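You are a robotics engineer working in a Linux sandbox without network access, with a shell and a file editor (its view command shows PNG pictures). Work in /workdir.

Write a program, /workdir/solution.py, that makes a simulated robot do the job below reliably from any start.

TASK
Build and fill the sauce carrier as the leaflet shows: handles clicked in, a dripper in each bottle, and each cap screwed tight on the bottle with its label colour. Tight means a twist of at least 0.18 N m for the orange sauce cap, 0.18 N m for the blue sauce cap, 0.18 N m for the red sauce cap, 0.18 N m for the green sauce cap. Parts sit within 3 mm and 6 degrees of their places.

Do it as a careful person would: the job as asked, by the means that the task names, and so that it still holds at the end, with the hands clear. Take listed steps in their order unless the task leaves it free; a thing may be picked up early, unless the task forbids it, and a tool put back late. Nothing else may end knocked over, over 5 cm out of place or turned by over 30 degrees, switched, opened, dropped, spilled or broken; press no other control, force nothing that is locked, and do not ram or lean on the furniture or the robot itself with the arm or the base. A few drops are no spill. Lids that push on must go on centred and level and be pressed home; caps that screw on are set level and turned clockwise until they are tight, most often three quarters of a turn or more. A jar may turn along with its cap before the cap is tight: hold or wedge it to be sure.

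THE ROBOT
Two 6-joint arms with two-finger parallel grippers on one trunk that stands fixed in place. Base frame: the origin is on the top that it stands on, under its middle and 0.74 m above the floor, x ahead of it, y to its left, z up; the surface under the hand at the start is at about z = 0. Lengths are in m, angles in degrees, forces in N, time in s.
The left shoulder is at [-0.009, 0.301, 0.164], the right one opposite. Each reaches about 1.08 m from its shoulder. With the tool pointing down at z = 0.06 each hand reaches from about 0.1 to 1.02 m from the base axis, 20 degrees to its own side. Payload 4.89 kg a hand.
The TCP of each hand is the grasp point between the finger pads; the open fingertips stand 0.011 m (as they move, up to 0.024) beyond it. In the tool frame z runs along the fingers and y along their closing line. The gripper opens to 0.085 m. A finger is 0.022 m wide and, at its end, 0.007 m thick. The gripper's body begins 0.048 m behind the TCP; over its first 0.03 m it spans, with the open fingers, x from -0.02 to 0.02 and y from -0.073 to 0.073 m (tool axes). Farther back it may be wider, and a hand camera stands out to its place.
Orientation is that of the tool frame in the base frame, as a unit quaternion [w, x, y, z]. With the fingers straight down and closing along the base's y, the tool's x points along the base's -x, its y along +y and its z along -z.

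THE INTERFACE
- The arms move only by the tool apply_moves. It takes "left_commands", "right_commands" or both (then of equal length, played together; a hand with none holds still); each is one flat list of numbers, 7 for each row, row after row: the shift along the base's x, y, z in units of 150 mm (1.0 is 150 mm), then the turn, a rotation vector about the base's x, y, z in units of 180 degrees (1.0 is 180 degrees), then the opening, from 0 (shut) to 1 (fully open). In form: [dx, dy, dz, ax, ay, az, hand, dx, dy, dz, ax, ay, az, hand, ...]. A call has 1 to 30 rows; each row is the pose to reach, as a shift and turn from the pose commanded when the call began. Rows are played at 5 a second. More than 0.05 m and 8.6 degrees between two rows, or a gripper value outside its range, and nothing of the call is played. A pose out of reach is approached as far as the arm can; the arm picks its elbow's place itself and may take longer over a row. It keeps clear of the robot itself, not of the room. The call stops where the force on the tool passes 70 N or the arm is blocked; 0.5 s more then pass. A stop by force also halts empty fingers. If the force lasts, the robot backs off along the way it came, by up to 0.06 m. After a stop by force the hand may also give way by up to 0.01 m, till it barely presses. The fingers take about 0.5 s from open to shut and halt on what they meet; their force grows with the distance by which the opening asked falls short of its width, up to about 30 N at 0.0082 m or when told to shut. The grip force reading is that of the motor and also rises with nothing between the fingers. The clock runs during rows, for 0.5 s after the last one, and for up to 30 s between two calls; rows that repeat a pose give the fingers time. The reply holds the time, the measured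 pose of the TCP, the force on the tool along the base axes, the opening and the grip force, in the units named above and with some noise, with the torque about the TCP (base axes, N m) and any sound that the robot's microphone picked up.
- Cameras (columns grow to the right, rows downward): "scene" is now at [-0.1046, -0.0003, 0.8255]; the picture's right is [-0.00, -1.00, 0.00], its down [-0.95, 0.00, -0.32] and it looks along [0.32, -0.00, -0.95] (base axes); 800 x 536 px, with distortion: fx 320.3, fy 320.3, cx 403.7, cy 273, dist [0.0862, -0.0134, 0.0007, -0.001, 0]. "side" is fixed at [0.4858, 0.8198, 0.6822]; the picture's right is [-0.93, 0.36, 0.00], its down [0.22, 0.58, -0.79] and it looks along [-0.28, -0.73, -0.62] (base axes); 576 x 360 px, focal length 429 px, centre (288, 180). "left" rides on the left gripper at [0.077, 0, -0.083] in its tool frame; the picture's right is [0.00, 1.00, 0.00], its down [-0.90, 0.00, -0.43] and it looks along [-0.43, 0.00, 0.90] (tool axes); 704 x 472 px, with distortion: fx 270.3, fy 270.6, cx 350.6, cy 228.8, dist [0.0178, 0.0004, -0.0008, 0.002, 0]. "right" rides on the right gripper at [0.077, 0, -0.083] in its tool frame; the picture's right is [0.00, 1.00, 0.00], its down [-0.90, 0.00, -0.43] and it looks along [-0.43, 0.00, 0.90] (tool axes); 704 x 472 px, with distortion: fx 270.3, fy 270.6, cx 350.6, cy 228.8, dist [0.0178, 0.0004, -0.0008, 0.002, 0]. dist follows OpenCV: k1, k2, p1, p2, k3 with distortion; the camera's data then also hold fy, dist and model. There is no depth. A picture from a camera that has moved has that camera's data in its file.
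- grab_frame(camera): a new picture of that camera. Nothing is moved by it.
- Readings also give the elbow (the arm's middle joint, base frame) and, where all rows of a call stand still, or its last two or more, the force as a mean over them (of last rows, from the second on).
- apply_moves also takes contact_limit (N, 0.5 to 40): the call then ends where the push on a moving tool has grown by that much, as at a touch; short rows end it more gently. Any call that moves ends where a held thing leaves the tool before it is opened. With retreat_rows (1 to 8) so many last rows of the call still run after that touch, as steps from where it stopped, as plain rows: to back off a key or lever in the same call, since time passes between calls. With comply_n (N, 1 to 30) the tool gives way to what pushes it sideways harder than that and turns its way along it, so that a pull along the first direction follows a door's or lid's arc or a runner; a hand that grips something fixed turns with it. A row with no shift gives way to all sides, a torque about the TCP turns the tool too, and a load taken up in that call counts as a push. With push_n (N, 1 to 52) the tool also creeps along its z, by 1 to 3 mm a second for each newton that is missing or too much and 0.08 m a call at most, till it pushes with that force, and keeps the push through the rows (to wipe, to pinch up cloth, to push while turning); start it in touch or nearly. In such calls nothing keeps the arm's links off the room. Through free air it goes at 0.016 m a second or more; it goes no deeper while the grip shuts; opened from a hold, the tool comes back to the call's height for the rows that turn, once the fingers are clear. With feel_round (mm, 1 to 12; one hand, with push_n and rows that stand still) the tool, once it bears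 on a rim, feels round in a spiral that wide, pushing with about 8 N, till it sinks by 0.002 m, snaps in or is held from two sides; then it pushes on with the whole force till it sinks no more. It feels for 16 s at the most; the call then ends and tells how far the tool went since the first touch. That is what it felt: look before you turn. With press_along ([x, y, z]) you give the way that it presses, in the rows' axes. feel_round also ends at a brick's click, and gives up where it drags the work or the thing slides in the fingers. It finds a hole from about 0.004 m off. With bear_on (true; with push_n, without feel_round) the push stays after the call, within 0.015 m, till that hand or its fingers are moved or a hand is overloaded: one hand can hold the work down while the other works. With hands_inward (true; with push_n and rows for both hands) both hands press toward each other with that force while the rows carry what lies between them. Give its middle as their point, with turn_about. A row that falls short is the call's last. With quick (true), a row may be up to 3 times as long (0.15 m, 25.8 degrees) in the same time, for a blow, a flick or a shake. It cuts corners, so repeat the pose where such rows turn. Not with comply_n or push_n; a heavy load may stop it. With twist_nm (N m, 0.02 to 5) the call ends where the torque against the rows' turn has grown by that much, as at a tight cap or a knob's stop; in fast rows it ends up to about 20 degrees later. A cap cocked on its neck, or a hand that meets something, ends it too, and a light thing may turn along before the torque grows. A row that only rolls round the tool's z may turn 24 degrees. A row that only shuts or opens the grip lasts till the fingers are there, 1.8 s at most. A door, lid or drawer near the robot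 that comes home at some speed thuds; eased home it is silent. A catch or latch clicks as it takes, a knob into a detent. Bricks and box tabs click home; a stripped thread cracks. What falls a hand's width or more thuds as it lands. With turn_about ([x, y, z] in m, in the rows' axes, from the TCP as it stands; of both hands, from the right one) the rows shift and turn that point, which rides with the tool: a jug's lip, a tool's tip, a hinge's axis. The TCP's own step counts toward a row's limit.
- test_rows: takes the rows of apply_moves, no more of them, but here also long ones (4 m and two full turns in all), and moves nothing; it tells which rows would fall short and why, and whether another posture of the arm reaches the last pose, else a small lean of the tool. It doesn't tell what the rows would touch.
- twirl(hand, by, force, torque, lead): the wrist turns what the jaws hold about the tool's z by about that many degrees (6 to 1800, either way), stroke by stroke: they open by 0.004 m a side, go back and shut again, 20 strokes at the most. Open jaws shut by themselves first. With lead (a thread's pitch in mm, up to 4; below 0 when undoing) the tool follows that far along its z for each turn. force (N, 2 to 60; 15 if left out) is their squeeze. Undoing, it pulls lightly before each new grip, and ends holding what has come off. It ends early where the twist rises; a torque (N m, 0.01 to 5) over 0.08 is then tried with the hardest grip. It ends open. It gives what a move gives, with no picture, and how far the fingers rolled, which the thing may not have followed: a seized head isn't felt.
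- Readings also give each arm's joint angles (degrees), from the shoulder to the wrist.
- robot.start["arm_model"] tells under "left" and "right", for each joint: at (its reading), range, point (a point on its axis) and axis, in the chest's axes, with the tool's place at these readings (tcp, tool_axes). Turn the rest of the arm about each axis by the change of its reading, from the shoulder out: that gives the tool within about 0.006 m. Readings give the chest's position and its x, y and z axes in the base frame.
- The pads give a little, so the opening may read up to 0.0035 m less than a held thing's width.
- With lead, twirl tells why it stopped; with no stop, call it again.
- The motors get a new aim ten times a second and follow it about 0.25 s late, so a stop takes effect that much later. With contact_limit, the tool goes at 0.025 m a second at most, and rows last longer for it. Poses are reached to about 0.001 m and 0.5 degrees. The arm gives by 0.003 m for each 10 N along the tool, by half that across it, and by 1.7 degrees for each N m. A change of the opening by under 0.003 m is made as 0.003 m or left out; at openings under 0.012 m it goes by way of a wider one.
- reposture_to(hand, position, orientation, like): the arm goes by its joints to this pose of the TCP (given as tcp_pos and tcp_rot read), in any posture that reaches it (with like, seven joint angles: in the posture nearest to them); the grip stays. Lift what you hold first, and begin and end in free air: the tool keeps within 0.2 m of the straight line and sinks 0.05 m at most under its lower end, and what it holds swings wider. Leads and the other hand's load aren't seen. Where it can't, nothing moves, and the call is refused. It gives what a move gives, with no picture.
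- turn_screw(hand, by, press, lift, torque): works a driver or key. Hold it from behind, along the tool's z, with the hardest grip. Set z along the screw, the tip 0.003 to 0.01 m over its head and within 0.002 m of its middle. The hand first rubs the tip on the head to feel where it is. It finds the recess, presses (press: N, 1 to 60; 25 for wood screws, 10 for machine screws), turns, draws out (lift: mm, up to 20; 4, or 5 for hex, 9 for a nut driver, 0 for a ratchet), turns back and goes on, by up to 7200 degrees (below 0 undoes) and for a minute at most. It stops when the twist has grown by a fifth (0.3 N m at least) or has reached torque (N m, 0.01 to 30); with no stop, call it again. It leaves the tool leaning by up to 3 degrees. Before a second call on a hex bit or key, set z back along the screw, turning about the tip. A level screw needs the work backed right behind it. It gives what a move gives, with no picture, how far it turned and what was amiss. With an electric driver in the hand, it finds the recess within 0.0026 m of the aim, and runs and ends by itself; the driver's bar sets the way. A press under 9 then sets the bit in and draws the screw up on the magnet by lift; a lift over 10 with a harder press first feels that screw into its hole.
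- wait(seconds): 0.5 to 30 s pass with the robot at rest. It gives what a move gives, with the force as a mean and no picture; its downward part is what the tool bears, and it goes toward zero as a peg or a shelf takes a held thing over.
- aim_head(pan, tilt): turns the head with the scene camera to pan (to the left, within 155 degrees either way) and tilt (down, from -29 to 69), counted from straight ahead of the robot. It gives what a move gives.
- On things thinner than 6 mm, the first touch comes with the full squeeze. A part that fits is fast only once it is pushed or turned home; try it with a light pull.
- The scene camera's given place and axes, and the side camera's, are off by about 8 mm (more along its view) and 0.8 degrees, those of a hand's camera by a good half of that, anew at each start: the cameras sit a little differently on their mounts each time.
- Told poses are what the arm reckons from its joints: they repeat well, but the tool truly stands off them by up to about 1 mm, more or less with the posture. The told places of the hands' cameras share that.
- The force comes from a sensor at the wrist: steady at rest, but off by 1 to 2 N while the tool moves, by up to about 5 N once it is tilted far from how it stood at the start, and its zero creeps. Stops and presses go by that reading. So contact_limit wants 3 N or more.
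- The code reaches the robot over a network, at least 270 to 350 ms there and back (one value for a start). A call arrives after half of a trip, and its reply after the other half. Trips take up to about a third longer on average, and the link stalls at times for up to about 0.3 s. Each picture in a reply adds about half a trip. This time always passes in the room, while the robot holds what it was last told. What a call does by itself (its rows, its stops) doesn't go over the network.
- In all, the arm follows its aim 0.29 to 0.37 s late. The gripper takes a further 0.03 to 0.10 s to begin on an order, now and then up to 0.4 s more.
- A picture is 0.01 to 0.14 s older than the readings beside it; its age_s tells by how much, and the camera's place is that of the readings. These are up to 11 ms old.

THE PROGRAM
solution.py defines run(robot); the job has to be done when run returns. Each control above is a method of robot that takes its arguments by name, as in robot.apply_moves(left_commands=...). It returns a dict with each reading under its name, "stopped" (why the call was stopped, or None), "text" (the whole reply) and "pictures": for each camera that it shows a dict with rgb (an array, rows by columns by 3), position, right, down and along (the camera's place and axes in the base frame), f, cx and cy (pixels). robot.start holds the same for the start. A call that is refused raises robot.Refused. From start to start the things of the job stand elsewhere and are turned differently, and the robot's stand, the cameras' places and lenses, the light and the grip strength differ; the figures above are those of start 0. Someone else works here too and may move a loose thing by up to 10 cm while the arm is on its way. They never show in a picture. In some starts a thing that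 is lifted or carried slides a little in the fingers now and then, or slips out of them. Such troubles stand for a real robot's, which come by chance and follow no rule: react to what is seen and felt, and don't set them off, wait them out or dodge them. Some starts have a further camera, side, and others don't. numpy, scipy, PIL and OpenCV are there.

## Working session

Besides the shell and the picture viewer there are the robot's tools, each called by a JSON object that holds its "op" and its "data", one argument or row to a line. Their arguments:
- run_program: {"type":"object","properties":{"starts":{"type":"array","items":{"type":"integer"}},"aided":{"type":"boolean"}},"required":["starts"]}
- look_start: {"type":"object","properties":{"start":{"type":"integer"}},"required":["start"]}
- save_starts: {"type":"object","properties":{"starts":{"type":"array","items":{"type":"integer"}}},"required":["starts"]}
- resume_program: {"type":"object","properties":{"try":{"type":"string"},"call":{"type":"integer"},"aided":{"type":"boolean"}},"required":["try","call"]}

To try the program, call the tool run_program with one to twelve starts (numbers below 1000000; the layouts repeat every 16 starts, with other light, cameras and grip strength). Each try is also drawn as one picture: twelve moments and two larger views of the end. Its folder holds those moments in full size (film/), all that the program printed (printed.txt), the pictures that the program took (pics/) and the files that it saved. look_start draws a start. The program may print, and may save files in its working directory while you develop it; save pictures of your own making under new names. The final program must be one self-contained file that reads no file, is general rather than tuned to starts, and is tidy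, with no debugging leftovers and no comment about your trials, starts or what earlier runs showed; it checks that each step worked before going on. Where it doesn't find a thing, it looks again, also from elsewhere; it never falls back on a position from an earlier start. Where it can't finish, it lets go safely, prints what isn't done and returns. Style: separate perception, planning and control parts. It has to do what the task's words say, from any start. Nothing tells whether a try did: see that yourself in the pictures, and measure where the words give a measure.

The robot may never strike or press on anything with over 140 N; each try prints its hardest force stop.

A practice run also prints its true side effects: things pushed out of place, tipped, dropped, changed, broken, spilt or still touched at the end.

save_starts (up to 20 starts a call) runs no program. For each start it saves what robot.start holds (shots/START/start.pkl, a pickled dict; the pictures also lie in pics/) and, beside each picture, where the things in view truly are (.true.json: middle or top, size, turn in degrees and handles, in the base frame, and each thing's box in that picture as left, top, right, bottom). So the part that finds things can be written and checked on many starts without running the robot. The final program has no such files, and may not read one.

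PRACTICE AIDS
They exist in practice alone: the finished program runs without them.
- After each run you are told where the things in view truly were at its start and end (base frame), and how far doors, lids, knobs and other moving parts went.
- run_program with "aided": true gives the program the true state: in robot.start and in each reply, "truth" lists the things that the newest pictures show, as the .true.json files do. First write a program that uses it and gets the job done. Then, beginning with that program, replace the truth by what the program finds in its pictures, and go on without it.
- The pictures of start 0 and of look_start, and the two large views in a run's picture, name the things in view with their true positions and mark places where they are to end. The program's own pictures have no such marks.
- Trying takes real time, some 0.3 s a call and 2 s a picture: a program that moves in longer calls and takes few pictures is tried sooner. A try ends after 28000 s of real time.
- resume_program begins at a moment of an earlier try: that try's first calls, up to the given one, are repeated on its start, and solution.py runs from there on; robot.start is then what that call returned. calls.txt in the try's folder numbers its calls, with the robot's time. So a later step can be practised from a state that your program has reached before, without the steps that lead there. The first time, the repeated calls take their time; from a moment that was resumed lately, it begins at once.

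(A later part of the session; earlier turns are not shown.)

```bash
cd /workdir && cat src/h_hand.py src/i_job.py
```

```text
# ======================================================================================
# Control: one arm
# ======================================================================================

ROW_UNITS = np.array([0.15] * 3 + [np.pi] * 3)
BRISK, STEADY, CAREFUL, CREEP = 0.042, 0.016, 0.005, 0.002  # metres per row
TURN_PER_ROW = 7.5 * DEG


class Setback(Exception):
    """Something did not go as planned; the step can be tried again."""


class Hand:
    """Moves one arm and reads its sensors. `readings` is shared by both hands."""

    def __init__(self, robot, readings, side):
        self.robot, self.readings, self.side = robot, readings, side
        shoulder = np.add(robot.start["arm_model"][side]["point"][0], robot.start["chest position"])
        self.linkage = Linkage(shoulder)
        self.mount = NOMINAL_MOUNT
        self.opening = FULLY_OPEN
        self.load, self.load_pose, self.load_width = None, None, 0.0

    def read(self, name):
        return np.array(self.readings[f"{self.side}_{name}"], float)

    @property
    def pose(self):
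        rotation = Rotation.from_quat(np.roll(self.read("tcp_rot"), -1))
        return shift(self.read("tcp_pos")) @ turn(rotation.as_rotvec())

    @property
    def height(self):
        return self.read("tcp_pos")[2]

    @property
    def posture(self):
        return self.posture_for(self.pose)

    def posture_for(self, pose):
        return self.linkage.postures(pose[None])[0]

    @property
    def width(self):
        return float(np.clip(self.read("width"), 0, FULLY_OPEN))

    @property
    def load_points(self):
        return apply(self.load_pose, self.load.kind.shape.extremes) if self.load else np.zeros((0, 3))

    def picture(self):
        return Picture(self.robot.grab_frame(camera=self.side)["pictures"][self.side])

    def send(self, steps, **options):
        """Plays one row for each step from the present pose. True if a touch ended it early."""
        rows = np.c_[np.array(steps) / ROW_UNITS, np.full(len(steps), self.opening / FULLY_OPEN)]
        try:
            reply = self.robot.apply_moves(**{f"{self.side}_commands": rows.ravel().tolist()}, **options)
        except self.robot.Refused as refusal:
            raise Setback(f"a move was refused: {refusal}") from refusal
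        self.readings.clear()
        self.readings.update(reply)
        self._check_load()
        if reply["stopped"] and "contact_limit" not in options:
            raise Setback(f"the {self.side} arm {reply['stopped']}")
        return bool(reply["stopped"])

    def _check_load(self):
        part = self.load
        if part:
            part.pose = self.pose @ self.load_pose
            if self.width < 0.5 * self.load_width:
                self.load, part.state, part.doubted = None, LOOSE, True
                raise Setback(f"the {part.kind.name} slipped out of the fingers")

    def _travel(self, poses_at, stride, **options):
        """Goes along poses_at(0..1), setting off and arriving gently."""
        way = poses_at(np.linspace(0, 1, 21))
        steps = 20 * np.array([difference(after, before) for before, after in zip(way, way[1:])])
        rows = max(length(steps[:, :3]).max() / stride, length(steps[:, 3:]).max() / TURN_PER_ROW, 1)
        calls = int(max(rows // 29, length(steps[:, 3:]).max() // (165 * DEG))) + 1
        paces = np.r_[0.5, np.ones(int(np.ceil(rows / calls)) - 1), 0.5]
        for call in range(calls):
            poses = poses_at((call + np.cumsum(paces) / paces.sum()) / calls)
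            if self.send([difference(pose, self.pose) for pose in poses], **options):
                return True
            if length(difference(poses[-1], self.pose) * [1, 1, 1, 0.1, 0.1, 0.1]) > 6 * MM:
                raise Setback(f"the {self.side} arm fell short of its aim")
        return False

    def follow(self, route):
        for posture in route:
            start = self.posture
            self._travel(lambda shares: self.linkage.poses(start + np.outer(shares, posture - start)), BRISK)

    def glide(self, pose, stride=STEADY, **options):
        """Goes straight to a pose. With contact_limit, True if it touched something on the way."""
        start = self.pose
        step = difference(pose, start)
        return self._travel(lambda shares: [nudged(start, share * step) for share in shares], stride, **options)

    def feel_way_to(self, pose):
        """Goes straight to a pose where nothing should be in the way."""
        if self.glide(pose, CAREFUL, contact_limit=6):
            raise Setback(f"the {self.side} hand met something")

    def settle_at(self, pose):
        """Makes small corrections till the tool stands as near to the pose as the arm allows."""
        for _ in range(4):
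            error = difference(pose, self.pose)
            if length(error[:2]) < 0.3 * MM and length(error[:3]) < MM:
                return
            self.send([error])

    def set_opening(self, opening):
        self.opening = min(opening, FULLY_OPEN)
        self.send(np.zeros((2, 6)))

    def pinch(self, width):
        """Shuts the fingers on something of this width."""
        self.set_opening(0)
        if not max(width - 4.5 * MM, 0.4 * width) < self.width < width + 3 * MM:
            self.set_opening(max(width, self.width) + FINGER_PLAY)
            raise Setback("the fingers did not close on the part")

    def hold(self, part, pose_in_tool):
        self.load, self.load_pose, self.load_width = part, pose_in_tool, self.width
        part.state = HELD

    def let_go(self, state=LOOSE):
        if self.load:
            self.load.state, self.load = state, None
        self.set_opening(self.width + FINGER_PLAY)

    def back_off(self, distance=STAND_OFF):
        self.glide(backed_off(self.pose, distance))

    def spin_to(self, spin, axis, per_row=TURN_PER_ROW, **options):
        """Turns the upright tool to this spin, keeping it over the point `axis`."""
        for remaining_calls in range(int(abs(spin - self.posture[5]) // (170 * DEG)) + 1, 0, -1):
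            angle = (spin - self.posture[5]) / remaining_calls
            upright = standing(np.r_[axis[:2], self.height], yaw_of(self.pose @ TOOL_DOWN)) @ TOOL_DOWN
            angles = np.linspace(0, angle, int(abs(angle) / per_row) + 2)
            self.send([difference(pose, self.pose) for pose in upright @ turn(np.outer(angles, -Z))], **options)


# ======================================================================================
# Control: the job
# ======================================================================================

TIGHT_TWIST = 0.18
TIGHT_CAP_HEIGHT = 0.14
PLACE_TOLERANCE = 3 * MM
SEARCH_OFFSETS = np.r_[[0 * Z], circle(5) * 0.8 * MM, circle(8) * 1.6 * MM]


class Job:
    """Builds the carrier step by step, looking before and after each."""

    def __init__(self, robot):
        readings = dict(robot.start)
        self.hands = {side: Hand(robot, readings, side) for side in SIDES}
        self.scene = Scene()
        self.planner = Planner(self.scene, {side: hand.linkage for side, hand in self.hands.items()},
                               lambda side: self.hands[side].posture)
        self.parts_in = {}
        self.finished = set()

    @property
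    def base(self):
        return self.scene.all_of(BASE)[0]

    # ---- getting about and looking ----

    def go(self, hand, posture):
        """Brings an arm to a posture by a free way, with the other arm out of that way."""
        other = self.hands[OTHER[hand.side]]
        for arm, goal in (other, self.planner.parking(other.side)), (hand, posture):
            if length((goal - arm.posture) * TRAVEL_WEIGHTS) > (0.03 if arm is other else 0.002):
                room = self.planner.room(arm.side, other_parked=False)
                route = room.route(arm.posture, goal, max(arm.width, arm.opening), arm.load_points)
                if route is None:
                    raise Setback(f"the {arm.side} arm has no free way")
                arm.follow(route)

    def view_from(self, hand):
        """A new picture by a hand's camera."""
        screens = [(shape_of(CAMERA_POLE), np.eye(4))]
        for arm in self.hands.values():
            capsules = arm.linkage.capsules(arm.posture[None])[0]
            screens += [(shape_of(capsules[:Linkage.ELBOW] if arm is hand else capsules), np.eye(4)),
                        (hand_shape(arm.width), arm.pose)]
        return View(hand.picture(), hand.pose @ hand.mount, tuple(screens))

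    def look_at(self, hand, *things):
        """Measures the things and the hand's load from where the hand is."""
        view = self.view_from(hand)
        if hand.load:
            hand.load_pose = pose_in_hand(view, hand.load.kind, hand.pose, hand.load_pose)
            hand.load.pose = hand.pose @ hand.load_pose
        self.scene.update(view)
        for thing in things:
            if thing not in self.scene.things or not self.scene.check(view, thing, close_up=True):
                raise Setback(f"the {thing.kind.name} is not where it should be")

    def get_ready(self):
        """Draws the arms in, finds where their cameras sit and looks round their shoulders."""
        for hand in self.hands.values():
            heading, _, height = hand.posture[:3]
            pictures = [hand.picture()]
            for posture in ((heading, 0.36, height, 0, 0, 0),
                            (heading, 0.36, CRUISE, 0, 0, hand.linkage.outward * 100 * DEG)):
                hand.follow([np.array(posture)])
                pictures.append(hand.picture())
            hand.mount = measure_mount(pictures)
            self.scene.update(self.view_from(hand))

    def find(self, *kinds):
        """Looks from one place after another till all things of these kinds are known."""
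        looks = []
        while self.scene.missing(*kinds):
            missing = self.scene.missing(*kinds)
            if len(looks) == 24:
                raise Setback("can't find: " + ", ".join(kind.name for kind in missing))
            target = self.planner.next_target(missing, looks)
            hand = self.go_to_see(target, [view.eye for view, _ in looks])
            looks.append((self.view_from(hand), target))
            self.scene.update(looks[-1][0], widen=0.02 * max(len(looks) - 8, 0))

    def go_to_see(self, target, earlier_eyes=()):
        for side, posture in self.planner.viewpoints(target, earlier_eyes)[:6]:
            try:
                self.go(self.hands[side], posture)
                return self.hands[side]
            except Setback as setback:
                print(f"Trying another viewpoint: {setback}.")
        raise Setback("no viewpoint can be reached")

    # ---- handling parts ----

    def reach_for(self, hand, thing, grip, opening):
        """Brings the fingers round a thing, after a last look at it from close by."""
        hand.opening = min(opening, FULLY_OPEN)
        self.go(hand, hand.posture_for(backed_off(thing.pose @ grip)))
        self.look_at(hand, thing)
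        hand.glide(backed_off(thing.pose @ grip, 0.04))
        hand.feel_way_to(thing.pose @ grip)
        hand.settle_at(thing.pose @ grip)

    def pick_up(self, part, transfer):
        hand, width = self.hands[transfer.side], transfer.pinch.width * MM
        self.reach_for(hand, part, transfer.grip, width + FINGER_PLAY)
        planned = inverse(transfer.grip)
        miss = difference(inverse(hand.pose) @ part.pose, planned)
        hand.pinch(width)
        hand.hold(part, nudged(planned, miss * [1, 0, 1, 0, 1, 0]))
        hand.glide(raised(hand.pose, LIFT))
        return hand

    def lower_load(self, hand, goal, depth):
        """Lowers the load from `depth` above its goal till it bears. Tells how far above it stays."""
        aim = goal @ inverse(hand.load_pose)
        if not hand.glide(raised(aim, depth), CAREFUL, contact_limit=5):
            hand.settle_at(raised(aim, depth))
            hand.glide(raised(hand.pose, -depth - 4 * MM), CREEP, contact_limit=6)
        return hand.height - aim[2, 3]

    def set_down(self, hand, spot):
        """Stands the load on a free spot."""
        self.go(hand, hand.posture_for(raised(spot @ inverse(hand.load_pose), LIFT)))
        self.look_at(hand)
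        if self.lower_load(hand, spot, 0.01) > 4 * MM:
            raise Setback(f"the {hand.load.kind.name} did not reach the table")
        hand.load.pose = spot
        hand.let_go()
        hand.back_off()

    def support_of(self, seat):
        """The thing that takes the seat's part."""
        if seat.kind in (DRIPPER, CAP):
            return next(part for other, part in self.parts_in.items()
                        if other.kind is BOTTLE and other.sauce == seat.sauce)
        return self.base

    def goal_of(self, seat):
        goal, support = seat.pose_on(self.base.pose), self.support_of(seat)
        if support.kind is BOTTLE:
            goal[:2, 3] = support.pose[:2, 3]
        return goal

    def insert(self, hand, seat, spin):
        """Slides the load into its seat. Where it bears on an edge, it is lifted and tried beside."""
        part, depth = hand.load, seat.depth * MM
        self.go(hand, hand.posture_for(raised(self.goal_of(seat) @ spin @ inverse(hand.load_pose), depth + HOVER)))
        self.look_at(hand, self.support_of(seat))
        goal, above = self.goal_of(seat) @ spin, depth
        hand.glide(raised(goal @ inverse(hand.load_pose), depth + 0.014), CAREFUL)
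        for offset in SEARCH_OFFSETS:
            above = self.lower_load(hand, shift(offset) @ goal, above + 3 * MM)
            if above < 3 * MM:
                hand.let_go(FITTED)
                part.pose, self.parts_in[seat] = goal, part
                hand.back_off()
                return
            hand.glide(raised(hand.pose, 3 * MM))
        hand.glide(raised(hand.pose, depth + HOVER - above))
        raise Setback(f"the {seat} does not go in")

    def bring(self, seats):
        """Takes a part one move nearer to one of these seats."""
        self.find(BASE, seats[0].kind)
        for seat, part in ((seat, part) for seat in seats for part in self.scene.things if seat.takes(part)):
            goal = self.goal_of(seat)
            transfer = self.planner.transfer(part, goal, seat.depth * MM + HOVER)
            if transfer:
                break
        else:
            raise Setback(f"no hand can bring the {seats[0]}")
        hand = self.pick_up(part, transfer)
        if transfer.goal is goal:
            self.insert(hand, seat, transfer.spin)
        else:
            self.set_down(hand, transfer.goal @ transfer.spin)

    def bring_base_within_reach(self):
        if self.planner.can_finish_on(self.base.pose):
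            return
        slide = self.planner.base_shift(self.base)
        if slide is None:
            raise Setback("the base can't be brought within reach")
        hand, width = self.hands[slide.side], slide.pinch.width * MM
        self.reach_for(hand, self.base, slide.grip, width + FINGER_PLAY)
        hand.pinch(width)
        hand.glide(slide.goal @ slide.grip, CAREFUL, contact_limit=15)
        self.scene.move(self.base, slide.goal)
        hand.let_go()
        hand.back_off()
        self.look_at(hand, self.base)

    # ---- fastening ----

    def press_down(self, hand, reach, force):
        """Feels down with shut fingers and keeps pressing on what they meet."""
        if not hand.glide(raised(hand.pose, -reach), CREEP, contact_limit=5):
            raise Setback("the fingers met nothing to press on")
        hand.send(np.zeros((8, 6)), push_n=force, press_along=[0, 0, -1], bear_on=True)

    def screw_on(self, cap):
        """Runs the cap down between the fingers, then tightens it under pressing fingertips.

        The pressure wedges the bottle against the base, so that it can't turn along.
        """
        top = CAP.shape.bounds.high * Z
        plan = self.planner.turning(apply(cap.pose, top), self.planner.obstacles())
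        if plan is None:
            raise Setback("no hand can turn the cap")
        hand, (first, last) = self.hands[plan[0]], plan[1][[0, -1], 5]
        self.reach_for(hand, cap, inverse(cap.pose) @ hand.linkage.poses(plan[1])[0], CAP_WIDTH + FINGER_PLAY)
        axis = cap.pose[:3, 3].copy()
        for _ in range(int(np.ceil(640 * DEG / (first - last)))):
            hand.pinch(CAP_WIDTH)
            hand.spin_to(last, axis, push_n=8)
            hand.let_go()
            hand.spin_to(first, axis, 20 * DEG, quick=True)
        cap.pose[2, 3] = TIGHT_CAP_HEIGHT
        hand.glide(raised(hand.pose, apply(cap.pose, top)[2] + fingertip(0) + 0.01 - hand.height))
        hand.set_opening(0)
        idle = hand.read("ft_torque")[2]
        self.press_down(hand, 0.016, 50)
        twists = []
        for spin in first - np.array([30, 60, 90]) * DEG:
            hand.spin_to(spin, axis, 4 * DEG, push_n=50, bear_on=True)
            twists.append(hand.read("ft_torque")[2] - idle)
        hand.back_off()
        if np.median(twists) < TIGHT_TWIST + 0.02:
            raise Setback(f"the cap took a twist of only {np.median(twists):.2f} N m")

    def click_in(self, handle):
        plan = self.planner.pressing(handle)
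        if plan is None:
            raise Setback("no hand can press the handle")
        hand, touching = self.hands[plan[0]], plan[1]
        hand.opening = 0
        self.go(hand, hand.posture_for(backed_off(touching)))
        self.look_at(hand, handle)
        hand.set_opening(0)
        hand.feel_way_to(raised(touching, 0.008))
        self.press_down(hand, 0.014, 48)
        clicked = "heard" in hand.readings
        hand.back_off()
        if not clicked:
            raise Setback("the handle did not click")

    # ---- the whole ----

    def advance(self, seats):
        """Does the next thing that one of these seats needs."""
        seat = next((seat for seat in seats if seat in self.parts_in), None)
        if seat is None:
            self.bring(seats)
            return
        if seat.kind is CAP:
            self.screw_on(self.parts_in[seat])
        elif seat.kind is HANDLE:
            self.click_in(self.parts_in[seat])
        self.finished.add(seat)

    def recover(self):
        """Leaves both hands empty and clear of the things."""
        for hand in self.hands.values():
            if hand.load:
                raise RuntimeError("recover with load")
            if hand.height < 0.24:
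                hand.back_off()

    def persist(self, action, *arguments):
        for remaining in range(3, -1, -1):
            try:
                return action(*arguments)
            except Setback as setback:
                print(f"Setback: {setback}.")
                self.recover()
                if not remaining:
                    raise

    def run(self):
        try:
            self.get_ready()
            self.find(*KINDS)
            self.persist(self.bring_base_within_reach)
            for step in LEAFLET_STEPS:
                while not self.finished.issuperset(step):
                    self.persist(self.advance, [seat for seat in step if seat not in self.finished])
            print("The carrier is built and filled.")
        except Setback as setback:
            undone = ", ".join(str(seat) for seat in SEATS if seat not in self.finished)
            print(f"Stopped, because {setback}. Not done: {undone}.")


def run(robot):
    Job(robot).run()
```

```bash
cd /workdir && cat dev/debug.py dev/util.py dev/t_plan.py dev/mont.py; ls runs/015_start3 runs/015_start14; cat runs/015_start3/log.txt | head -80
```

```text
# ---- development only: logging wrapper ----
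import pickle as _pk, time as _tm, traceback as _tb, builtins as _bi, copy as _cp
np.set_printoptions(precision=2, suppress=True, linewidth=220)
_U = np.r_[[MM] * 3, [DEG] * 3]
class _Spy:
    def __init__(s, robot):
        s.r, s.start, s.Refused, s.n, s.t, s.frame = robot, robot.start, robot.Refused, 0, 0, None
        s.truth = robot.start.get('truth'); s.npic = 0
    def apply_moves(s, **k):
        rep = s.r.apply_moves(**k); s.n += 1; s.t = rep['time_s']
        a = 'left' if 'left_commands' in k else 'right'
        extra = {q: (v[:110] if isinstance(v, str) else v) for q, v in rep.items() if v and not q.startswith(('left_', 'right_', 'chest', 'head', 'text', 'time', 'pict', 'truth'))}
        _log(f"  mv {a[0]} n{len(k[a + '_commands']) // 7} { {q: v for q, v in k.items() if 'commands' not in q} or ''} p{(np.array(rep[a + '_tcp_pos']) * 1000).round(1)} w{rep[a + '_width'] * 1000:.1f} F{np.array(rep[a + '_force'])} T{np.array(rep[a + '_ft_torque'])} {extra or ''}")
        return rep
    def wait(s, **k):
        rep = s.r.wait(**k); s.n += 1; s.t = rep['time_s']; return rep
    def test_rows(s, **k):
        s.n += 1; return s.r.test_rows(**k)
    def grab_frame(s, **k):
        rep = s.r.grab_frame(**k); s.n += 1; s.frame = rep['pictures'][k['camera']]; s.truth = rep.get('truth'); return rep
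def _log(text):
    _LOG.write(f"{_SPY.n} {_SPY.t:.0f} {text}\n"); _LOG.flush()
def print(*a):
    _log('PRINT ' + ' '.join(map(str, a))); _bi.print(f'{_SPY.n}', *[str(x)[:110] for x in a])
def _true_gap(t):
    word = {'base': 'base', 'slat': 'slat', 'cap': ' cap'}.get(t.kind.name, t.kind.name)
    c = [x for x in _SPY.truth or [] if word in x['name']]
    if not c: return ''
    x = min(c, key=lambda x: length(np.array(x['centre']) - t.middle))
    return f" true-est{((np.array(x['centre']) - t.middle) * 1000).round(1)} yaw{x['yaw']} tilt{x.get('tilt', 0)}"
def _show(x):
    if isinstance(x, Thing): return f"<{x.sauce} {x.kind.name} {(x.pose[:3, 3] * 1000).round(1)} y{yaw_of(x.pose) / DEG:.1f} up{x.pose[2, 2]:.2f} {x.state}{'?' * int(x.doubted)}>"
    if isinstance(x, Hand): return x.side
    if isinstance(x, Seat): return f'{x}{x.place}'
    if isinstance(x, Kind): return x.name
    if isinstance(x, Transfer): return f"T({x.side} w{x.pinch.width} lean{np.arccos(np.clip(-x.grip[2, 2], -1, 1)) / DEG:.0f} c{x.cost:.2f})"
    if isinstance(x, np.ndarray) and x.shape == (4, 4): return str((x[:3, 3] * 1000).round(1))
    if isinstance(x, (list, tuple)): return '[' + ','.join(_show(y) for y in x[:4]) + ']'
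    if isinstance(x, float): return f'{x:.4f}'
    return str(x)[:60]
def _trace(cls, *names):
    for name in names:
        def make(f, name):
            def g(self, *a, **k):
                _log(f"{name} {' '.join(map(_show, a))}"); t0 = _tm.process_time(); r = f(self, *a, **k)
                if r is not None or cls is not Job: _log(f"  {name} -> {_show(r)} cpu{_tm.process_time() - t0:.1f}")
                return r
            return g
        if hasattr(cls, name): setattr(cls, name, make(getattr(cls, name), name))
def _state(job):
    T = job.scene.things
    return dict(things=[{**t.__dict__, 'kind': t.kind.name} for t in T],
                parts_in={SEATS.index(s): T.index(p) for s, p in job.parts_in.items() if p in T}, finished=[SEATS.index(s) for s in job.finished],
                hands={a: dict(pose=h.pose, width=h.width, mount=h.mount, opening=h.opening, load=T.index(h.load) if h.load else None, load_pose=h.load_pose, load_width=h.load_width, shoulder=h.linkage.shoulder) for a, h in job.hands.items()})
_view_from = Job.view_from
def _view(self, hand):
    v = _view_from(self, hand)
    with open('looks.pkl', 'ab') as f: _pk.dump(dict(n=_SPY.n, side=hand.side, frame={k: x for k, x in _SPY.frame.items() if k != 'rgb'}, truth=_SPY.truth, **_state(self)), f)
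    return v
Job.view_from = _view
_update = Scene.update
def _upd(self, view, *a, **k):
    old = {t: (t.doubted, t.pose) for t in self.things}; t0 = _tm.process_time(); _update(self, view, *a, **k)
    _log(f"  update cpu{_tm.process_time() - t0:.1f} " + ' '.join(['+' + _show(t) + f's{t.support:.2f}' + _true_gap(t) for t in self.things if t not in old] + ['-' + _show(t) for t in old if t not in self.things] + ['~' + _show(t) + _true_gap(t) for t in self.things if t in old and old[t][0] != t.doubted]))
Scene.update = _upd
_check = Scene.check
def _chk(self, view, thing, close_up=False):
    p = thing.pose; r = _check(self, view, thing, close_up)
    if close_up: _log(f"  closeup {r} {_show(thing)} moved{(difference(thing.pose, p) / _U)[[0, 1, 5]]} sup{EdgeMatch(view.past(self.besides(thing)), thing.kind.shape, thing.pose, 1).support:.2f}{_true_gap(thing)}")
    return r
Scene.check = _chk
_pih = pose_in_hand
def pose_in_hand(view, kind, tool, expected):
    r = _pih(view, kind, tool, expected)
    _log(f"  inhand {kind.name} {difference(r, expected) / _U} sup{EdgeMatch(view, kind.shape, tool @ r, 1.2).support:.2f}{_true_gap(Thing(kind, tool @ r))}")
    return r
_trace(Job, 'find', 'go_to_see', 'reach_for', 'pick_up', 'lower_load', 'set_down', 'insert', 'screw_on', 'click_in', 'recover', 'bring_base_within_reach', 'centre', 'inspect', 'tighten', 'put_away', 'hand_over', 'slide_base')
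_trace(Planner, 'transfer', 'base_shift', 'can_finish_on')
_trace(Room, 'route')
_RESUME = None
def run(robot):
    global _LOG, _SPY
    _LOG = open('log.txt', 'w'); _SPY = _Spy(robot); t0 = _tm.time()
    try:
        if _RESUME: _resume(_SPY)
        else: Job(_SPY).run()
    except Exception:
        _log(_tb.format_exc()); _bi.print(_tb.format_exc()[-500:])
    _bi.print(f'calls {_SPY.n} sim {_SPY.t:.0f} cpu {_tm.process_time():.0f}')
import pickle, numpy as np, sys, time, glob
sys.path.insert(0,'/workdir/dev')
from lib import *
from rect import rect, sheet
np.set_printoptions(precision=2,suppress=True,linewidth=200)
U=np.r_[[MM]*3,[DEG]*3]
def dataset(s,tags=('survey',),run='014'):
    truth,log=pickle.load(open(f'/workdir/runs/{run}_start{s}/views.pkl','rb'))
    M={side:measure_mount([Picture(l[2]) for l in [l for l in log if l[1]==side][1:3]]) for side in ('left','right')}
    V=[View(Picture(l[2]),l[3][l[1]][0]@M[l[1]],[(hand_shape(.085),l[3][l[1]][0])]) for l in log if l[0] in tags]
    return truth,V
def rv(v,o,u,w,ur,vr,s,grid=10,gamma=1): return rect({'rgb':v.picture.rgb},o,u,w,ur,vr,s,grid,gamma,v.project)
def dimfit(obs, groups, spread=1.2):
    """obs: (view, shape, pose); groups: name -> f(points mm)-> displacement per mm"""
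    A=[];ms=[]
    for v,sh,P in obs:
        m=EdgeMatch(v,sh,P,1.6)
        J=np.stack([np.sum((v.project(apply(P,m.points+f(m.points*1000)*1e-4))-m.pixels)*m.normals,1)*10 for f in groups.values()],1)
        A.append(J); ms.append(m)
    x=np.zeros(len(groups))
    for it in range(12):
        N=np.eye(len(x))*.5; g=-x*.5
        for J,m in zip(A,ms):
            m.spread=spread*(1.6 if it<5 else 1); gap,sup=m.pull(J@x); w=m.weights*sup/(sup+.3)
            N+=J.T@(J*w[:,None]); g+=J.T@(gap*w)
        x+=np.linalg.solve(N,g)
    sd=np.sqrt(np.diag(np.linalg.inv(N)))
    print('  '.join(f'{k}:{a:+.2f}({s:.2f})' for k,a,s in zip(groups,x,sd)))
def coord(ax,val,cond=lambda p:True):
    def f(p):
        d=np.zeros_like(p); v=np.abs(p[:,ax]) if ax<2 else p[:,ax]
        d[:,ax]=(np.abs(v-val)<1e-3)*cond(p)*(np.sign(p[:,ax]) if ax<2 else 1); return d
    return f
def overlay(v,items,sc=2,crop=None,gamma=.7):
    im=cv2.resize((255*(v.picture.rgb/255)**gamma).astype(np.uint8),None,fx=sc,fy=sc,interpolation=cv2.INTER_CUBIC)
    for sh,P in items:
        m=EdgeMatch(v,sh,P,1); gap,sup=m.pull()
        for (x,y),s in zip((m.pixels+.5)*sc-.5,sup):
            c=(0,255,0) if s>.25 else (255,0,255)
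            if sc>=2: cv2.circle(im,(int(round(x*16)),int(round(y*16))),12,c,-1,cv2.LINE_AA,4)
            else: im[int(round(y)),int(round(x))]=c
    if crop: im=im[int(crop[1]*sc):int(crop[3]*sc),int(crop[0]*sc):int(crop[2]*sc)]
    return im
import json
from PIL import Image
MOUNTS=pickle.load(open('/workdir/dev/mounts.pkl','rb'))
def pic3(run,name,width=None):
    f=glob.glob(f'/workdir/runs/{run}_start3/pics/{name}_*.json')[0]; c=json.load(open(f)); c['rgb']=np.array(Image.open(f[:-4]+'png').convert('RGB'))
    side='left' if 'left' in f else 'right'
    T=shift(-np.array({'left':[1.23,-.43,-.25],'right':[.36,-.19,-.08]}[side])*MM)@told_camera_pose(c)@inverse(NOMINAL_MOUNT)
    v=View(Picture(c),T@MOUNTS[3,side],[(hand_shape(width),T)] if width is not None else []); v.tool=T; return v
def true_things(truth,caps=True):
    out=[]
    for t in truth:
        n=t['name']; k=[K for w,K in(('base',BASE),('slat',SLAT),('divider',DIVIDER),('handle',HANDLE),('bottle',BOTTLE),('dripper',DRIPPER),(' cap',CAP)) if w in n]
        if not k: continue
        k=k[0]; c=[c for w,c in(('comeback','orange'),('ranch','blue'),('pepper','red'),('green','green'),('orange','orange'),('blue','blue'),('red ','red')) if w in n]
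        P=standing(t['centre'],t['yaw']*DEG)@shift(-k.shape.middle)
        th=Thing(k,P,sauce=c[0] if c else ''); th.tilt=t.get('tilt',0); out.append(th)
    b=[t for t in out if t.kind is BOTTLE and t.sauce=='green']
    if caps and b:
        for dx,c in((-.07,'green'),(0,'orange'),(.07,'red')):
            th=Thing(CAP,shift([dx,.075,0])@b[0].pose,sauce=c); th.tilt=0; out.append(th)
    return out

def told_camera_pose(picture):
    pose = shift(picture["position"])
    pose[:3, :3] = Rotation.from_matrix(np.c_[picture["right"], picture["down"], picture["along"]]).as_matrix()
    return pose
from util import *
Y0=[0,.15,.6,.15,0,.15,.55,.15,.25,.55,.5,.15,.35,.15,.15,.25]
def true_scene(s):
    S=Scene(); x0=0 if s in (0,2,4,10) else .05; y0=Y0[s]
    truth=json.load(open(f'/workdir/shots/{s}/pics/000_scene.true.json'))
    truth=truth if isinstance(truth,list) else truth['things']
    S.things=true_things(truth)+[Thing(LEAFLET,shift([.455+x0,y0,0])),Thing(BLUE_TRAY,shift([.285+x0,y0+.3,0])),Thing(WHITE_TRAY,shift([.285+x0,y0-.285,0]))]
    for t in S.things:
        if getattr(t,'tilt',0)>5:
            yaw={0:134,2:-101,4:18}[s]*DEG
            t.pose=standing(np.r_[t.middle[:2],S.floor_at(t.middle[None])],yaw)@t.kind.resting_poses[1]
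    bc={0:(.191,-.316,.004),2:(.18,.215,.004),3:(.225,-.17,.004),8:(.112,.017,0),9:(.217,.228,.004),14:(.141,-.137,0)}.get(s,(.14,y0-.33 if y0<.4 else 0.02,0))
    S.things.append(Thing(CAP,shift(bc),sauce='blue'))
    return S
if __name__=='__main__':
  for s in map(int,sys.argv[1:]):
    S=true_scene(s); L={'left':Linkage([.06,.42,.164]),'right':Linkage([.06,-.42,.164])}
    Q={k:np.array([0,.36,.42,0,0,0.]) for k in L}; P=Planner(S,L,Q.get); base=S.all_of(BASE)[0]; t00=time.time()
    ok=P.can_finish_on(base.pose); print('start',s,'can finish',ok,round(time.time()-t00,1),end=' ')
    if not ok:
        tr=P.base_shift(base); print(tr and (tr.side,difference(tr.goal,base.pose)/U),round(time.time()-t00,1),end='')
        if tr: base.pose=tr.goal
    print(); out=[]
    def go(side,pose,w,load=np.zeros((0,3))):
        Q[OTHER[side]]=P.parking(OTHER[side]); q=L[side].postures(pose[None])[0]
        r=P.room(side).route(Q[side],q,w,load); Q[side]=q; return 'X' if r is None else len(r)
    for step in LEAFLET_STEPS:
        todo=list(step)
        while todo:
            t0=time.time()
            for seat,t in ((seat,t) for seat in todo for t in S.things if seat.takes(t)):
                goal=seat.pose_on(base.pose); tr=P.transfer(t,goal,seat.depth*MM+HOVER)
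                if tr: break
            else: out.append(f'!!NO PLAN {[str(x) for x in todo]}'); break
            a=go(tr.side,backed_off(t.pose@tr.grip),tr.pinch.width*MM+FINGER_PLAY); Q[tr.side]=L[tr.side].postures(raised(t.pose@tr.grip,LIFT)[None])[0]
            t.state=HELD; direct=tr.goal is goal
            b=go(tr.side,raised(tr.goal@tr.spin@tr.grip,seat.depth*MM+HOVER if direct else LIFT),tr.pinch.width*MM,apply(inverse(tr.grip),t.kind.shape.corners[::max(1,len(t.kind.shape.corners)//50)]))
            t.pose=tr.goal@tr.spin; t.state=FITTED if direct else LOOSE; Q[tr.side]=L[tr.side].postures(backed_off(t.pose@tr.grip)[None])[0]
            if direct: todo.remove(seat)
            lean=np.arccos(np.clip(-tr.grip[2,2],-1,1))/DEG
            out.append(f"{seat.sauce[:1]}{seat.kind.name[:2]}:{tr.side[0].upper()}{'' if lean<1 else round(lean)}{'' if direct else '>RELAY'+str(tr.goal[:2,3])}({a}{b})")
    print('  ',' '.join(out),round(time.time()-t00))
import sys
from PIL import Image, ImageDraw
# usage: mont.py out cols scale dir files...   (file may have :l,t,r,b crop)
out, cols, sc, d = sys.argv[1], int(sys.argv[2]), float(sys.argv[3]), sys.argv[4]
ims=[]
for f in sys.argv[5:]:
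    crop=None
    if ':' in f:
        f,c=f.split(':'); crop=tuple(int(x) for x in c.split(','))
    im=Image.open(f'{d}/{f}' + ('' if f.endswith('g') and '.' in f else '.png')).convert('RGB')
    if crop: im=im.crop(crop)
    im=im.resize((int(im.width*sc),int(im.height*sc)),Image.BICUBIC if sc>=1 else Image.LANCZOS)
    ImageDraw.Draw(im).text((3,3),f,fill=(255,255,0))
    ims.append(im)
w=max(i.width for i in ims); h=max(i.height for i in ims)
W=Image.new('RGB',(w*cols,h*((len(ims)+cols-1)//cols)))
for i,im in enumerate(ims): W.paste(im,((i%cols)*w,(i//cols)*h))
W.save('/workdir/pics/'+out+'.png')
runs/015_start14:
calls.txt
film
film.png
log.txt
looks.pkl
pics
printed.txt
solution.py

runs/015_start3:
calls.txt
film
film.png
log.txt
looks.pkl
pics
printed.txt
solution.py
2 2   mv l n4  p[405.  251.6 283.9] w85.1 F[0.1 0.5 0. ] T[-0.07  0.01  0.  ] {"left joints allow a turn about the tool's z of": [170.0, -170.0]}
4 7   mv l n15  p[405.8 251.1 342.7] w85.1 F[ 0.   0.  -0.3] T[ 0.    0.   -0.01] {"left joints allow a turn about the tool's z of": [270.0, -70.0]}
6 7   update cpu3.6 +< blue tray [335.5 449.3   0. ] y0.2 up1.00 loose>s0.72 +< base [334.4 143.5   0. ] y-83.0 up1.00 loose>s0.72 true-est[-2.4 -1.5  0. ] yaw-84.0 tilt0 +< handle [255.1 391.5   4. ] y-179.6 up1.00 loose>s0.69 true-est[-0.1 -1.5  0.1] yaw0.0 tilt0 +< slat [390.6 453.7   4. ] y90.1 up1.00 loose>s0.56 true-est[ 6.4 -3.7  0.5] yaw-90.0 tilt0 +< slat [456.1 452.2   4. ] y90.1 up1.00 loose>s0.63 true-est[-1.1 -2.2  0.5] yaw-90.0 tilt0 +< divider [335.3 356.8   4. ] y89.9 up1.00 loose>s0.64 true-est[-0.3  5.2  0. ] yaw-90.0 tilt0 +< divider [334.8 437.7   4. ] y90.3 up1.00 loose>s0.62 true-est[ 0.2 12.3  0. ] yaw-90.0 tilt0
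8 15   mv r n6  p[ 373.2 -198.   323.6] w85.1 F[ 0.3 -0.3  0. ] T[ 0.05  0.07 -0.01] {"right joints allow a turn about the tool's z of": [170.0, -170.0]}
10 19   mv r n15  p[ 373.4 -197.7  342.3] w85.1 F[ 0.4  0.  -0.4] T[0.01 0.08 0.  ] {"right joints allow a turn about the tool's z of": [70.0, -270.0]}
12 19   update cpu4.7 +< white tray [ 335.7 -135.2    0. ] y179.9 up1.00 loose>s0.78 +<green bottle [ 369.  -209.7    4. ] y0.0 up1.00 loose>s0.76 true-est[ 1.  -0.3 -0. ] yaw-90.0 tilt0 +<red bottle [  90.5 -131.3    0. ] y0.0 up1.00 loose>s0.76 true-est[ 0.5 -0.7 -0. ] yaw27.0 tilt0 +<blue bottle [ 439.2 -209.7    4. ] y0.0 up1.00 loose>s0.73 true-est[ 0.8 -0.3 -0. ] yaw-90.0 tilt0 +<orange bottle [ 299.2 -209.5    4. ] y0.0 up1.00 loose>s0.68 true-est[ 0.8 -0.5 -0. ] yaw-90.0 tilt0 +<blue cap [ 224.1 -169.8    4. ] y0.0 up1.00 loose>s0.92 +<orange cap [ 369.  -134.8    4. ] y0.0 up1.00 loose>s0.91 +<green cap [ 298.9 -135.     4. ] y0.0 up1.00 loose>s0.87 +<red cap [ 438.7 -134.9    4. ] y0.0 up1.00 loose>s0.82 +< dripper [298.9 -59.6   4. ] y0.0 up1.00 loose>s0.48 true-est[ 1.1 -0.4  0. ] yaw-90.0 tilt0 +< dripper [229.3 -60.2   4. ] y0.0 up1.00 loose>s0.46 true-est[0.7 0.2 0. ] yaw-90.0 tilt0
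12 19 find leaflet blue tray white tray base bottle cap handle slat divider dripper
12 19 go_to_see [0.29 0.4  0.02] []
12 19 route [ 0.26  0.36  0.42  0.    0.   -1.75] [-2.62  0.36  0.42  0.    0.    0.  ] 0.0850 []
12 19   route -> [[-2.62  0.36  0.42  0.    0.    0.  ]] cpu0.1
13 33   mv r n28  p[-184.9 -716.   341.6] w85.1 F[ 0.2 -0.1 -0.4] T[0.03 0.05 0.01] {"right joints allow a turn about the tool's z of": [170.0, -170.0]}
13 33 route [-0.1   0.36  0.42 -0.    0.    1.75] [ 0.53  0.19  0.42 -0.    0.    1.56] 0.0850 []
13 33   route -> [[ 0.53  0.19  0.42 -0.    0.    1.56]] cpu0.1
14 35   mv l n7  p[289.7 400.3 339.5] w85.1 F[ 0.5  0.3 -0.3] T[-0.04  0.07  0.  ] {"left joints allow a turn about the tool's z of": [260.0, -80.0]}
14 35   go_to_see -> left cpu0.5
15 35   update cpu0.9 +< handle [254.2 511.4   4. ] y0.8 up1.00 loose>s0.72 true-est[ 0.8 -1.4  0.1] yaw0.0 tilt0 +< divider [325.4 460.2   4. ] y90.1 up1.00 loose>s0.60 true-est[  9.6 -10.2   0. ] yaw-90.0 tilt0
15 35 go_to_see [ 0.33 -0.12  0.02] [[0.32 0.34 0.42]]
15 35 route [ 0.53  0.19  0.42 -0.    0.    1.56] [-0.64  0.43  0.39 -0.19 -0.25 -0.91] 0.0850 []
15 35   route -> [[-0.64  0.43  0.39 -0.19 -0.25 -0.91]] cpu0.1
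16 41   mv l n16  p[385.3 238.1 329.6] w85.1 F[ 0.5  0.5 -0.6] T[-0.08  0.09 -0.01] {"left joints allow a turn about the tool's z of": [190.0, -150.0]}
17 45   mv l n16  p[330.3 -21.1 323.9] w85.1 F[ 1.4 -0.1 -0.6] T[-0.01  0.22 -0.05] {"left joints allow a turn about the tool's z of": [120.0, -220.0]}
17 45   go_to_see -> left cpu0.4
18 45   update cpu1.4 +< dripper [369.6 -60.7   4. ] y0.0 up1.00 loose>s0.56 true-est[0.4 0.7 0. ] yaw-90.0 tilt0 +< dripper [440.  -60.6   4. ] y0.0 up1.00 loose>s0.49 true-est[-0.   0.6  0. ] yaw-90.0 tilt0
18 45 go_to_see [ 0.37 -0.4   0.02] [[0.32 0.34 0.42],[0.33 0.07 0.38]]
18 45 route [-0.64  0.43  0.39 -0.19 -0.25 -0.9 ] [-0.94  0.7   0.39 -0.26 -0.18 -0.61] 0.0850 []
18 45   route -> [[-0.94  0.7   0.39 -0.26 -0.18 -0.61]] cpu0.1
19 50   mv l n9  p[ 369.3 -300.8  323.9] w85.1 F[ 0.5 -0.4 -0.6] T[ 0.03  0.1  -0.01] {"left joints allow a turn about the tool's z of": [140.0, -210.0]}
19 50   go_to_see -> left cpu0.3
20 50   update cpu0.6 
20 50 go_to_see [0.37 0.72 0.02] [[0.32 0.34 0.42],[0.33 0.07 0.38],[ 0.37 -0.21  0.38]]
20 50 route [-0.94  0.7   0.39 -0.25 -0.19 -0.61] [ 1.09  0.41  0.42 -0.   -0.   -0.56] 0.0850 []
20 50   route -> [[ 0.17  0.32  0.4   0.    0.   -0.54]
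 [ 1.09  0.41  0.42 - cpu0.3
21 58   mv l n23  p[395.9 342.2 323.1] w85.1 F[ 0.4 -0.6  0. ] T[ 0.11  0.06 -0.01] {"left joints allow a turn about the tool's z of": [140.0, -200.0]}
22 61   mv l n12  p[369.7 720.5 340.5] w85.1 F[-0.4  0.3 -0.4] T[-0.04 -0.05 -0.01] {"left joints allow a turn about the tool's z of": [140.0, -200.0]}
22 61   go_to_see -> left cpu0.5
23 61   update cpu0.8 
23 61 go_to_see [0.49 0.2  0.02] [[0.32 0.34 0.42],[0.33 0.07 0.38],[ 0.37 -0.21  0.38],[0.31 0.69 0.42]]
23 61 route [ 1.09  0.41  0.42  0.   -0.   -0.56] [-0.19  0.46  0.42  0.   -0.   -1.9 ] 0.0850 []
23 61   route -> [[ 0.03  0.41  0.43  0.    0.   -1.94]
 [-0.19  0.46  0.42   cpu0.2
24 68   mv l n20  p[469.9 298.2 347.2] w85.1 F[ 0.4  0.5 -0.4] T[-0.06  0.08 -0.01] {"left joints allow a turn about the tool's z of": [60.0, -280.0]}
25 70   mv l n4  p[489.9 199.1 339.8] w85.1 F[0.3 0.6 0. ] T[-0.09  0.06  0.  ] {"left joints allow a turn about the tool's z of": [60.0, -280.0]}
25 70   go_to_see -> left cpu0.4
26 70   update cpu0.9 
26 70 go_to_see [ 0.37 -0.6   0.02] [[0.32 0.34 0.42],[0.33 0.07 0.38],[ 0.37 -0.21  0.38],[0.31 0.69 0.42]]
26 70 route [-0.19  0.46  0.42 -0.   -0.   -1.91] [2.62 0.36 0.42 0.   0.   0.  ] 0.0850 []
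26 70   route -> [[ 0.4   0.32  0.38  0.    0.   -1.71]
 [ 2.62  0.36  0.42   cpu0.2
27 74   mv l n8  p[405.9 420.4 306.4] w85.1 F[ 0.6 -0.2  0.1] T[0.03 0.08 0.01] {"left joints allow a turn about the tool's z of": [70.0, -270.0]}
28 79   mv l n17  p[215.1 750.5 324.9] w85.1 F[ 0.1 -0.2 -0.3] T[ 0.03  0.03 -0.01] {"left joints allow a turn about the tool's z of": [120.0, -220.0]}
29 83   mv l n17  p[-184.6  715.5  341.5] w85.1 F[ 0.6  0.4 -0.9] T[-0.05  0.11 -0.01] {"left joints allow a turn about the tool's z of": [170.0, -170.0]}
29 83 route [-2.61  0.36  0.42 -0.   -0.    0.  ] [-0.91  0.33  0.42 -0.   -0.   -0.14] 0.0850 []
29 83   route -> [[-0.91  0.33  0.42 -0.   -0.   -0.14]] cpu0.1
30 87   mv r n17  p[ 369.9 -600.   340.7] w85.1 F[ 0.1  0.2 -0.3] T[-0.03  0.03  0.02] {"right joints allow a turn about the tool's z of": [160.0, -180.0]}
30 87   go_to_see -> right cpu0.5
31 87   update cpu0.9 
31 87 go_to_see [0.37 0.92 0.02] [[0.32 0.34 0.42],[0.33 0.07 0.38],[ 0.37 -0.21  0.38],[0.31 0.69 0.42]]
31 87 route [-0.91  0.33  0.42  0.    0.   -0.14] [-2.62  0.36  0.42  0.    0.    0.  ] 0.0850 []
31 87   route -> [[-2.62  0.36  0.42  0.    0.    0.  ]] cpu0.1
32 94   mv r n17  p[-185.  -716.1  341.3] w85.1 F[ 0.2 -0.6 -0.2] T[0.09 0.05 0.  ] {"right joints allow a turn about the tool's z of": [170.0, -170.0]}
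32 94 route [ 2.61  0.36  0.42  0.    0.01 -0.  ] [ 1.25  0.57  0.42 -0.   -0.   -0.72] 0.0850 []
32 94   route -> [[ 1.25  0.57  0.42 -0.   -0.   -0.72]] cpu0.1
33 99   mv l n20  p[370.  920.  339.4] w85.1 F[ 0.1  0.6 -0.2] T[-0.08  0.01  0.  ] {"left joints allow a turn about the tool's z of": [130.0, -210.0]}
33 99   go_to_see -> left cpu0.4
34 99   update cpu1.1 +< leaflet [ 152.2 1128.3    0. ] y-89.5 up1.00 loose>s0.86
34 99 bring_base_within_reach 
34 99 can_finish_on [330.4 141.6   0. ]
34 99   can_finish_on -> False cpu0.3
34 99 base_shift < base [330.4 141.6   0. ] y-83.6 up1.00 loose>
34 99 can_finish_on [330.4 141.6   0. ]
34 99   can_finish_on -> False cpu0.2
34 99 can_finish_on [315.4 141.6   0. ]
34 99 transfer < handle [254.4 389.4   4. ] y-179.4 up1.00 loose> [301.2 269.2  53. ] 0.0410 [< blue tray [333.9 452.3   0. ] y-0.1 up1.00 loose>,< white tray [ 336.5 -135.9    0. ] y-179.9 up1.00 loose>,< leaflet [ 152.2 1128.3    0. ] y-89.5 up1.00 loose>,< base [315.4 141.6   0. ] y-83.6 up1.00 loose>]
34 99   transfer -> T(left w62 lean15 c1.41) cpu0.2
34 99 transfer < handle [254.2 511.4   4. ] y0.8 up1.00 loose> [329.6  14.   53. ] 0.0410 [< blue tray [333.9 452.3   0. ] y-0.1 up1.00 loose>,< white tray [ 336.5 -135.9    0. ] y-179.9 up1.00 loose>,< leaflet [ 152.2 1128.3    0. ] y-89.5 up1.00 loose>,< base [315.4 141.6   0. ] y-83.6 up1.00 loose>]
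34 99   transfer -> None cpu0.1
34 99 transfer < handle [254.2 511.4   4. ] y0.8 up1.00 loose> [301.2 269.2  53. ] 0.0410 [< blue tray [333.9 452.3   0. ] y-0.1 up1.00 loose>,< white tray [ 336.5 -135.9    0. ] y-179.9 up1.00 loose>,< leaflet [ 152.2 1128.3    0. ] y-89.5 up1.00 loose>,< base [315.4 141.6   0. ] y-83.6 up1.00 loose>]
34 99   transfer -> T(left w62 lean0 c0.56) cpu0.1
34 99 transfer < handle [254.4 389.4   4. ] y-179.4 up1.00 loose> [329.6  14.   53. ] 0.0410 [< blue tray [333.9 452.3   0. ] y-0.1 up1.00 loose>,< white tray [ 336.5 -135.9    0. ] y-179.9 up1.00 loose>,< leaflet [ 152.2 1128.3    0. ] y-89.5 up1.00 loose>,< base [315.4 141.6   0. ] y-83.6 up1.00 loose>]
```

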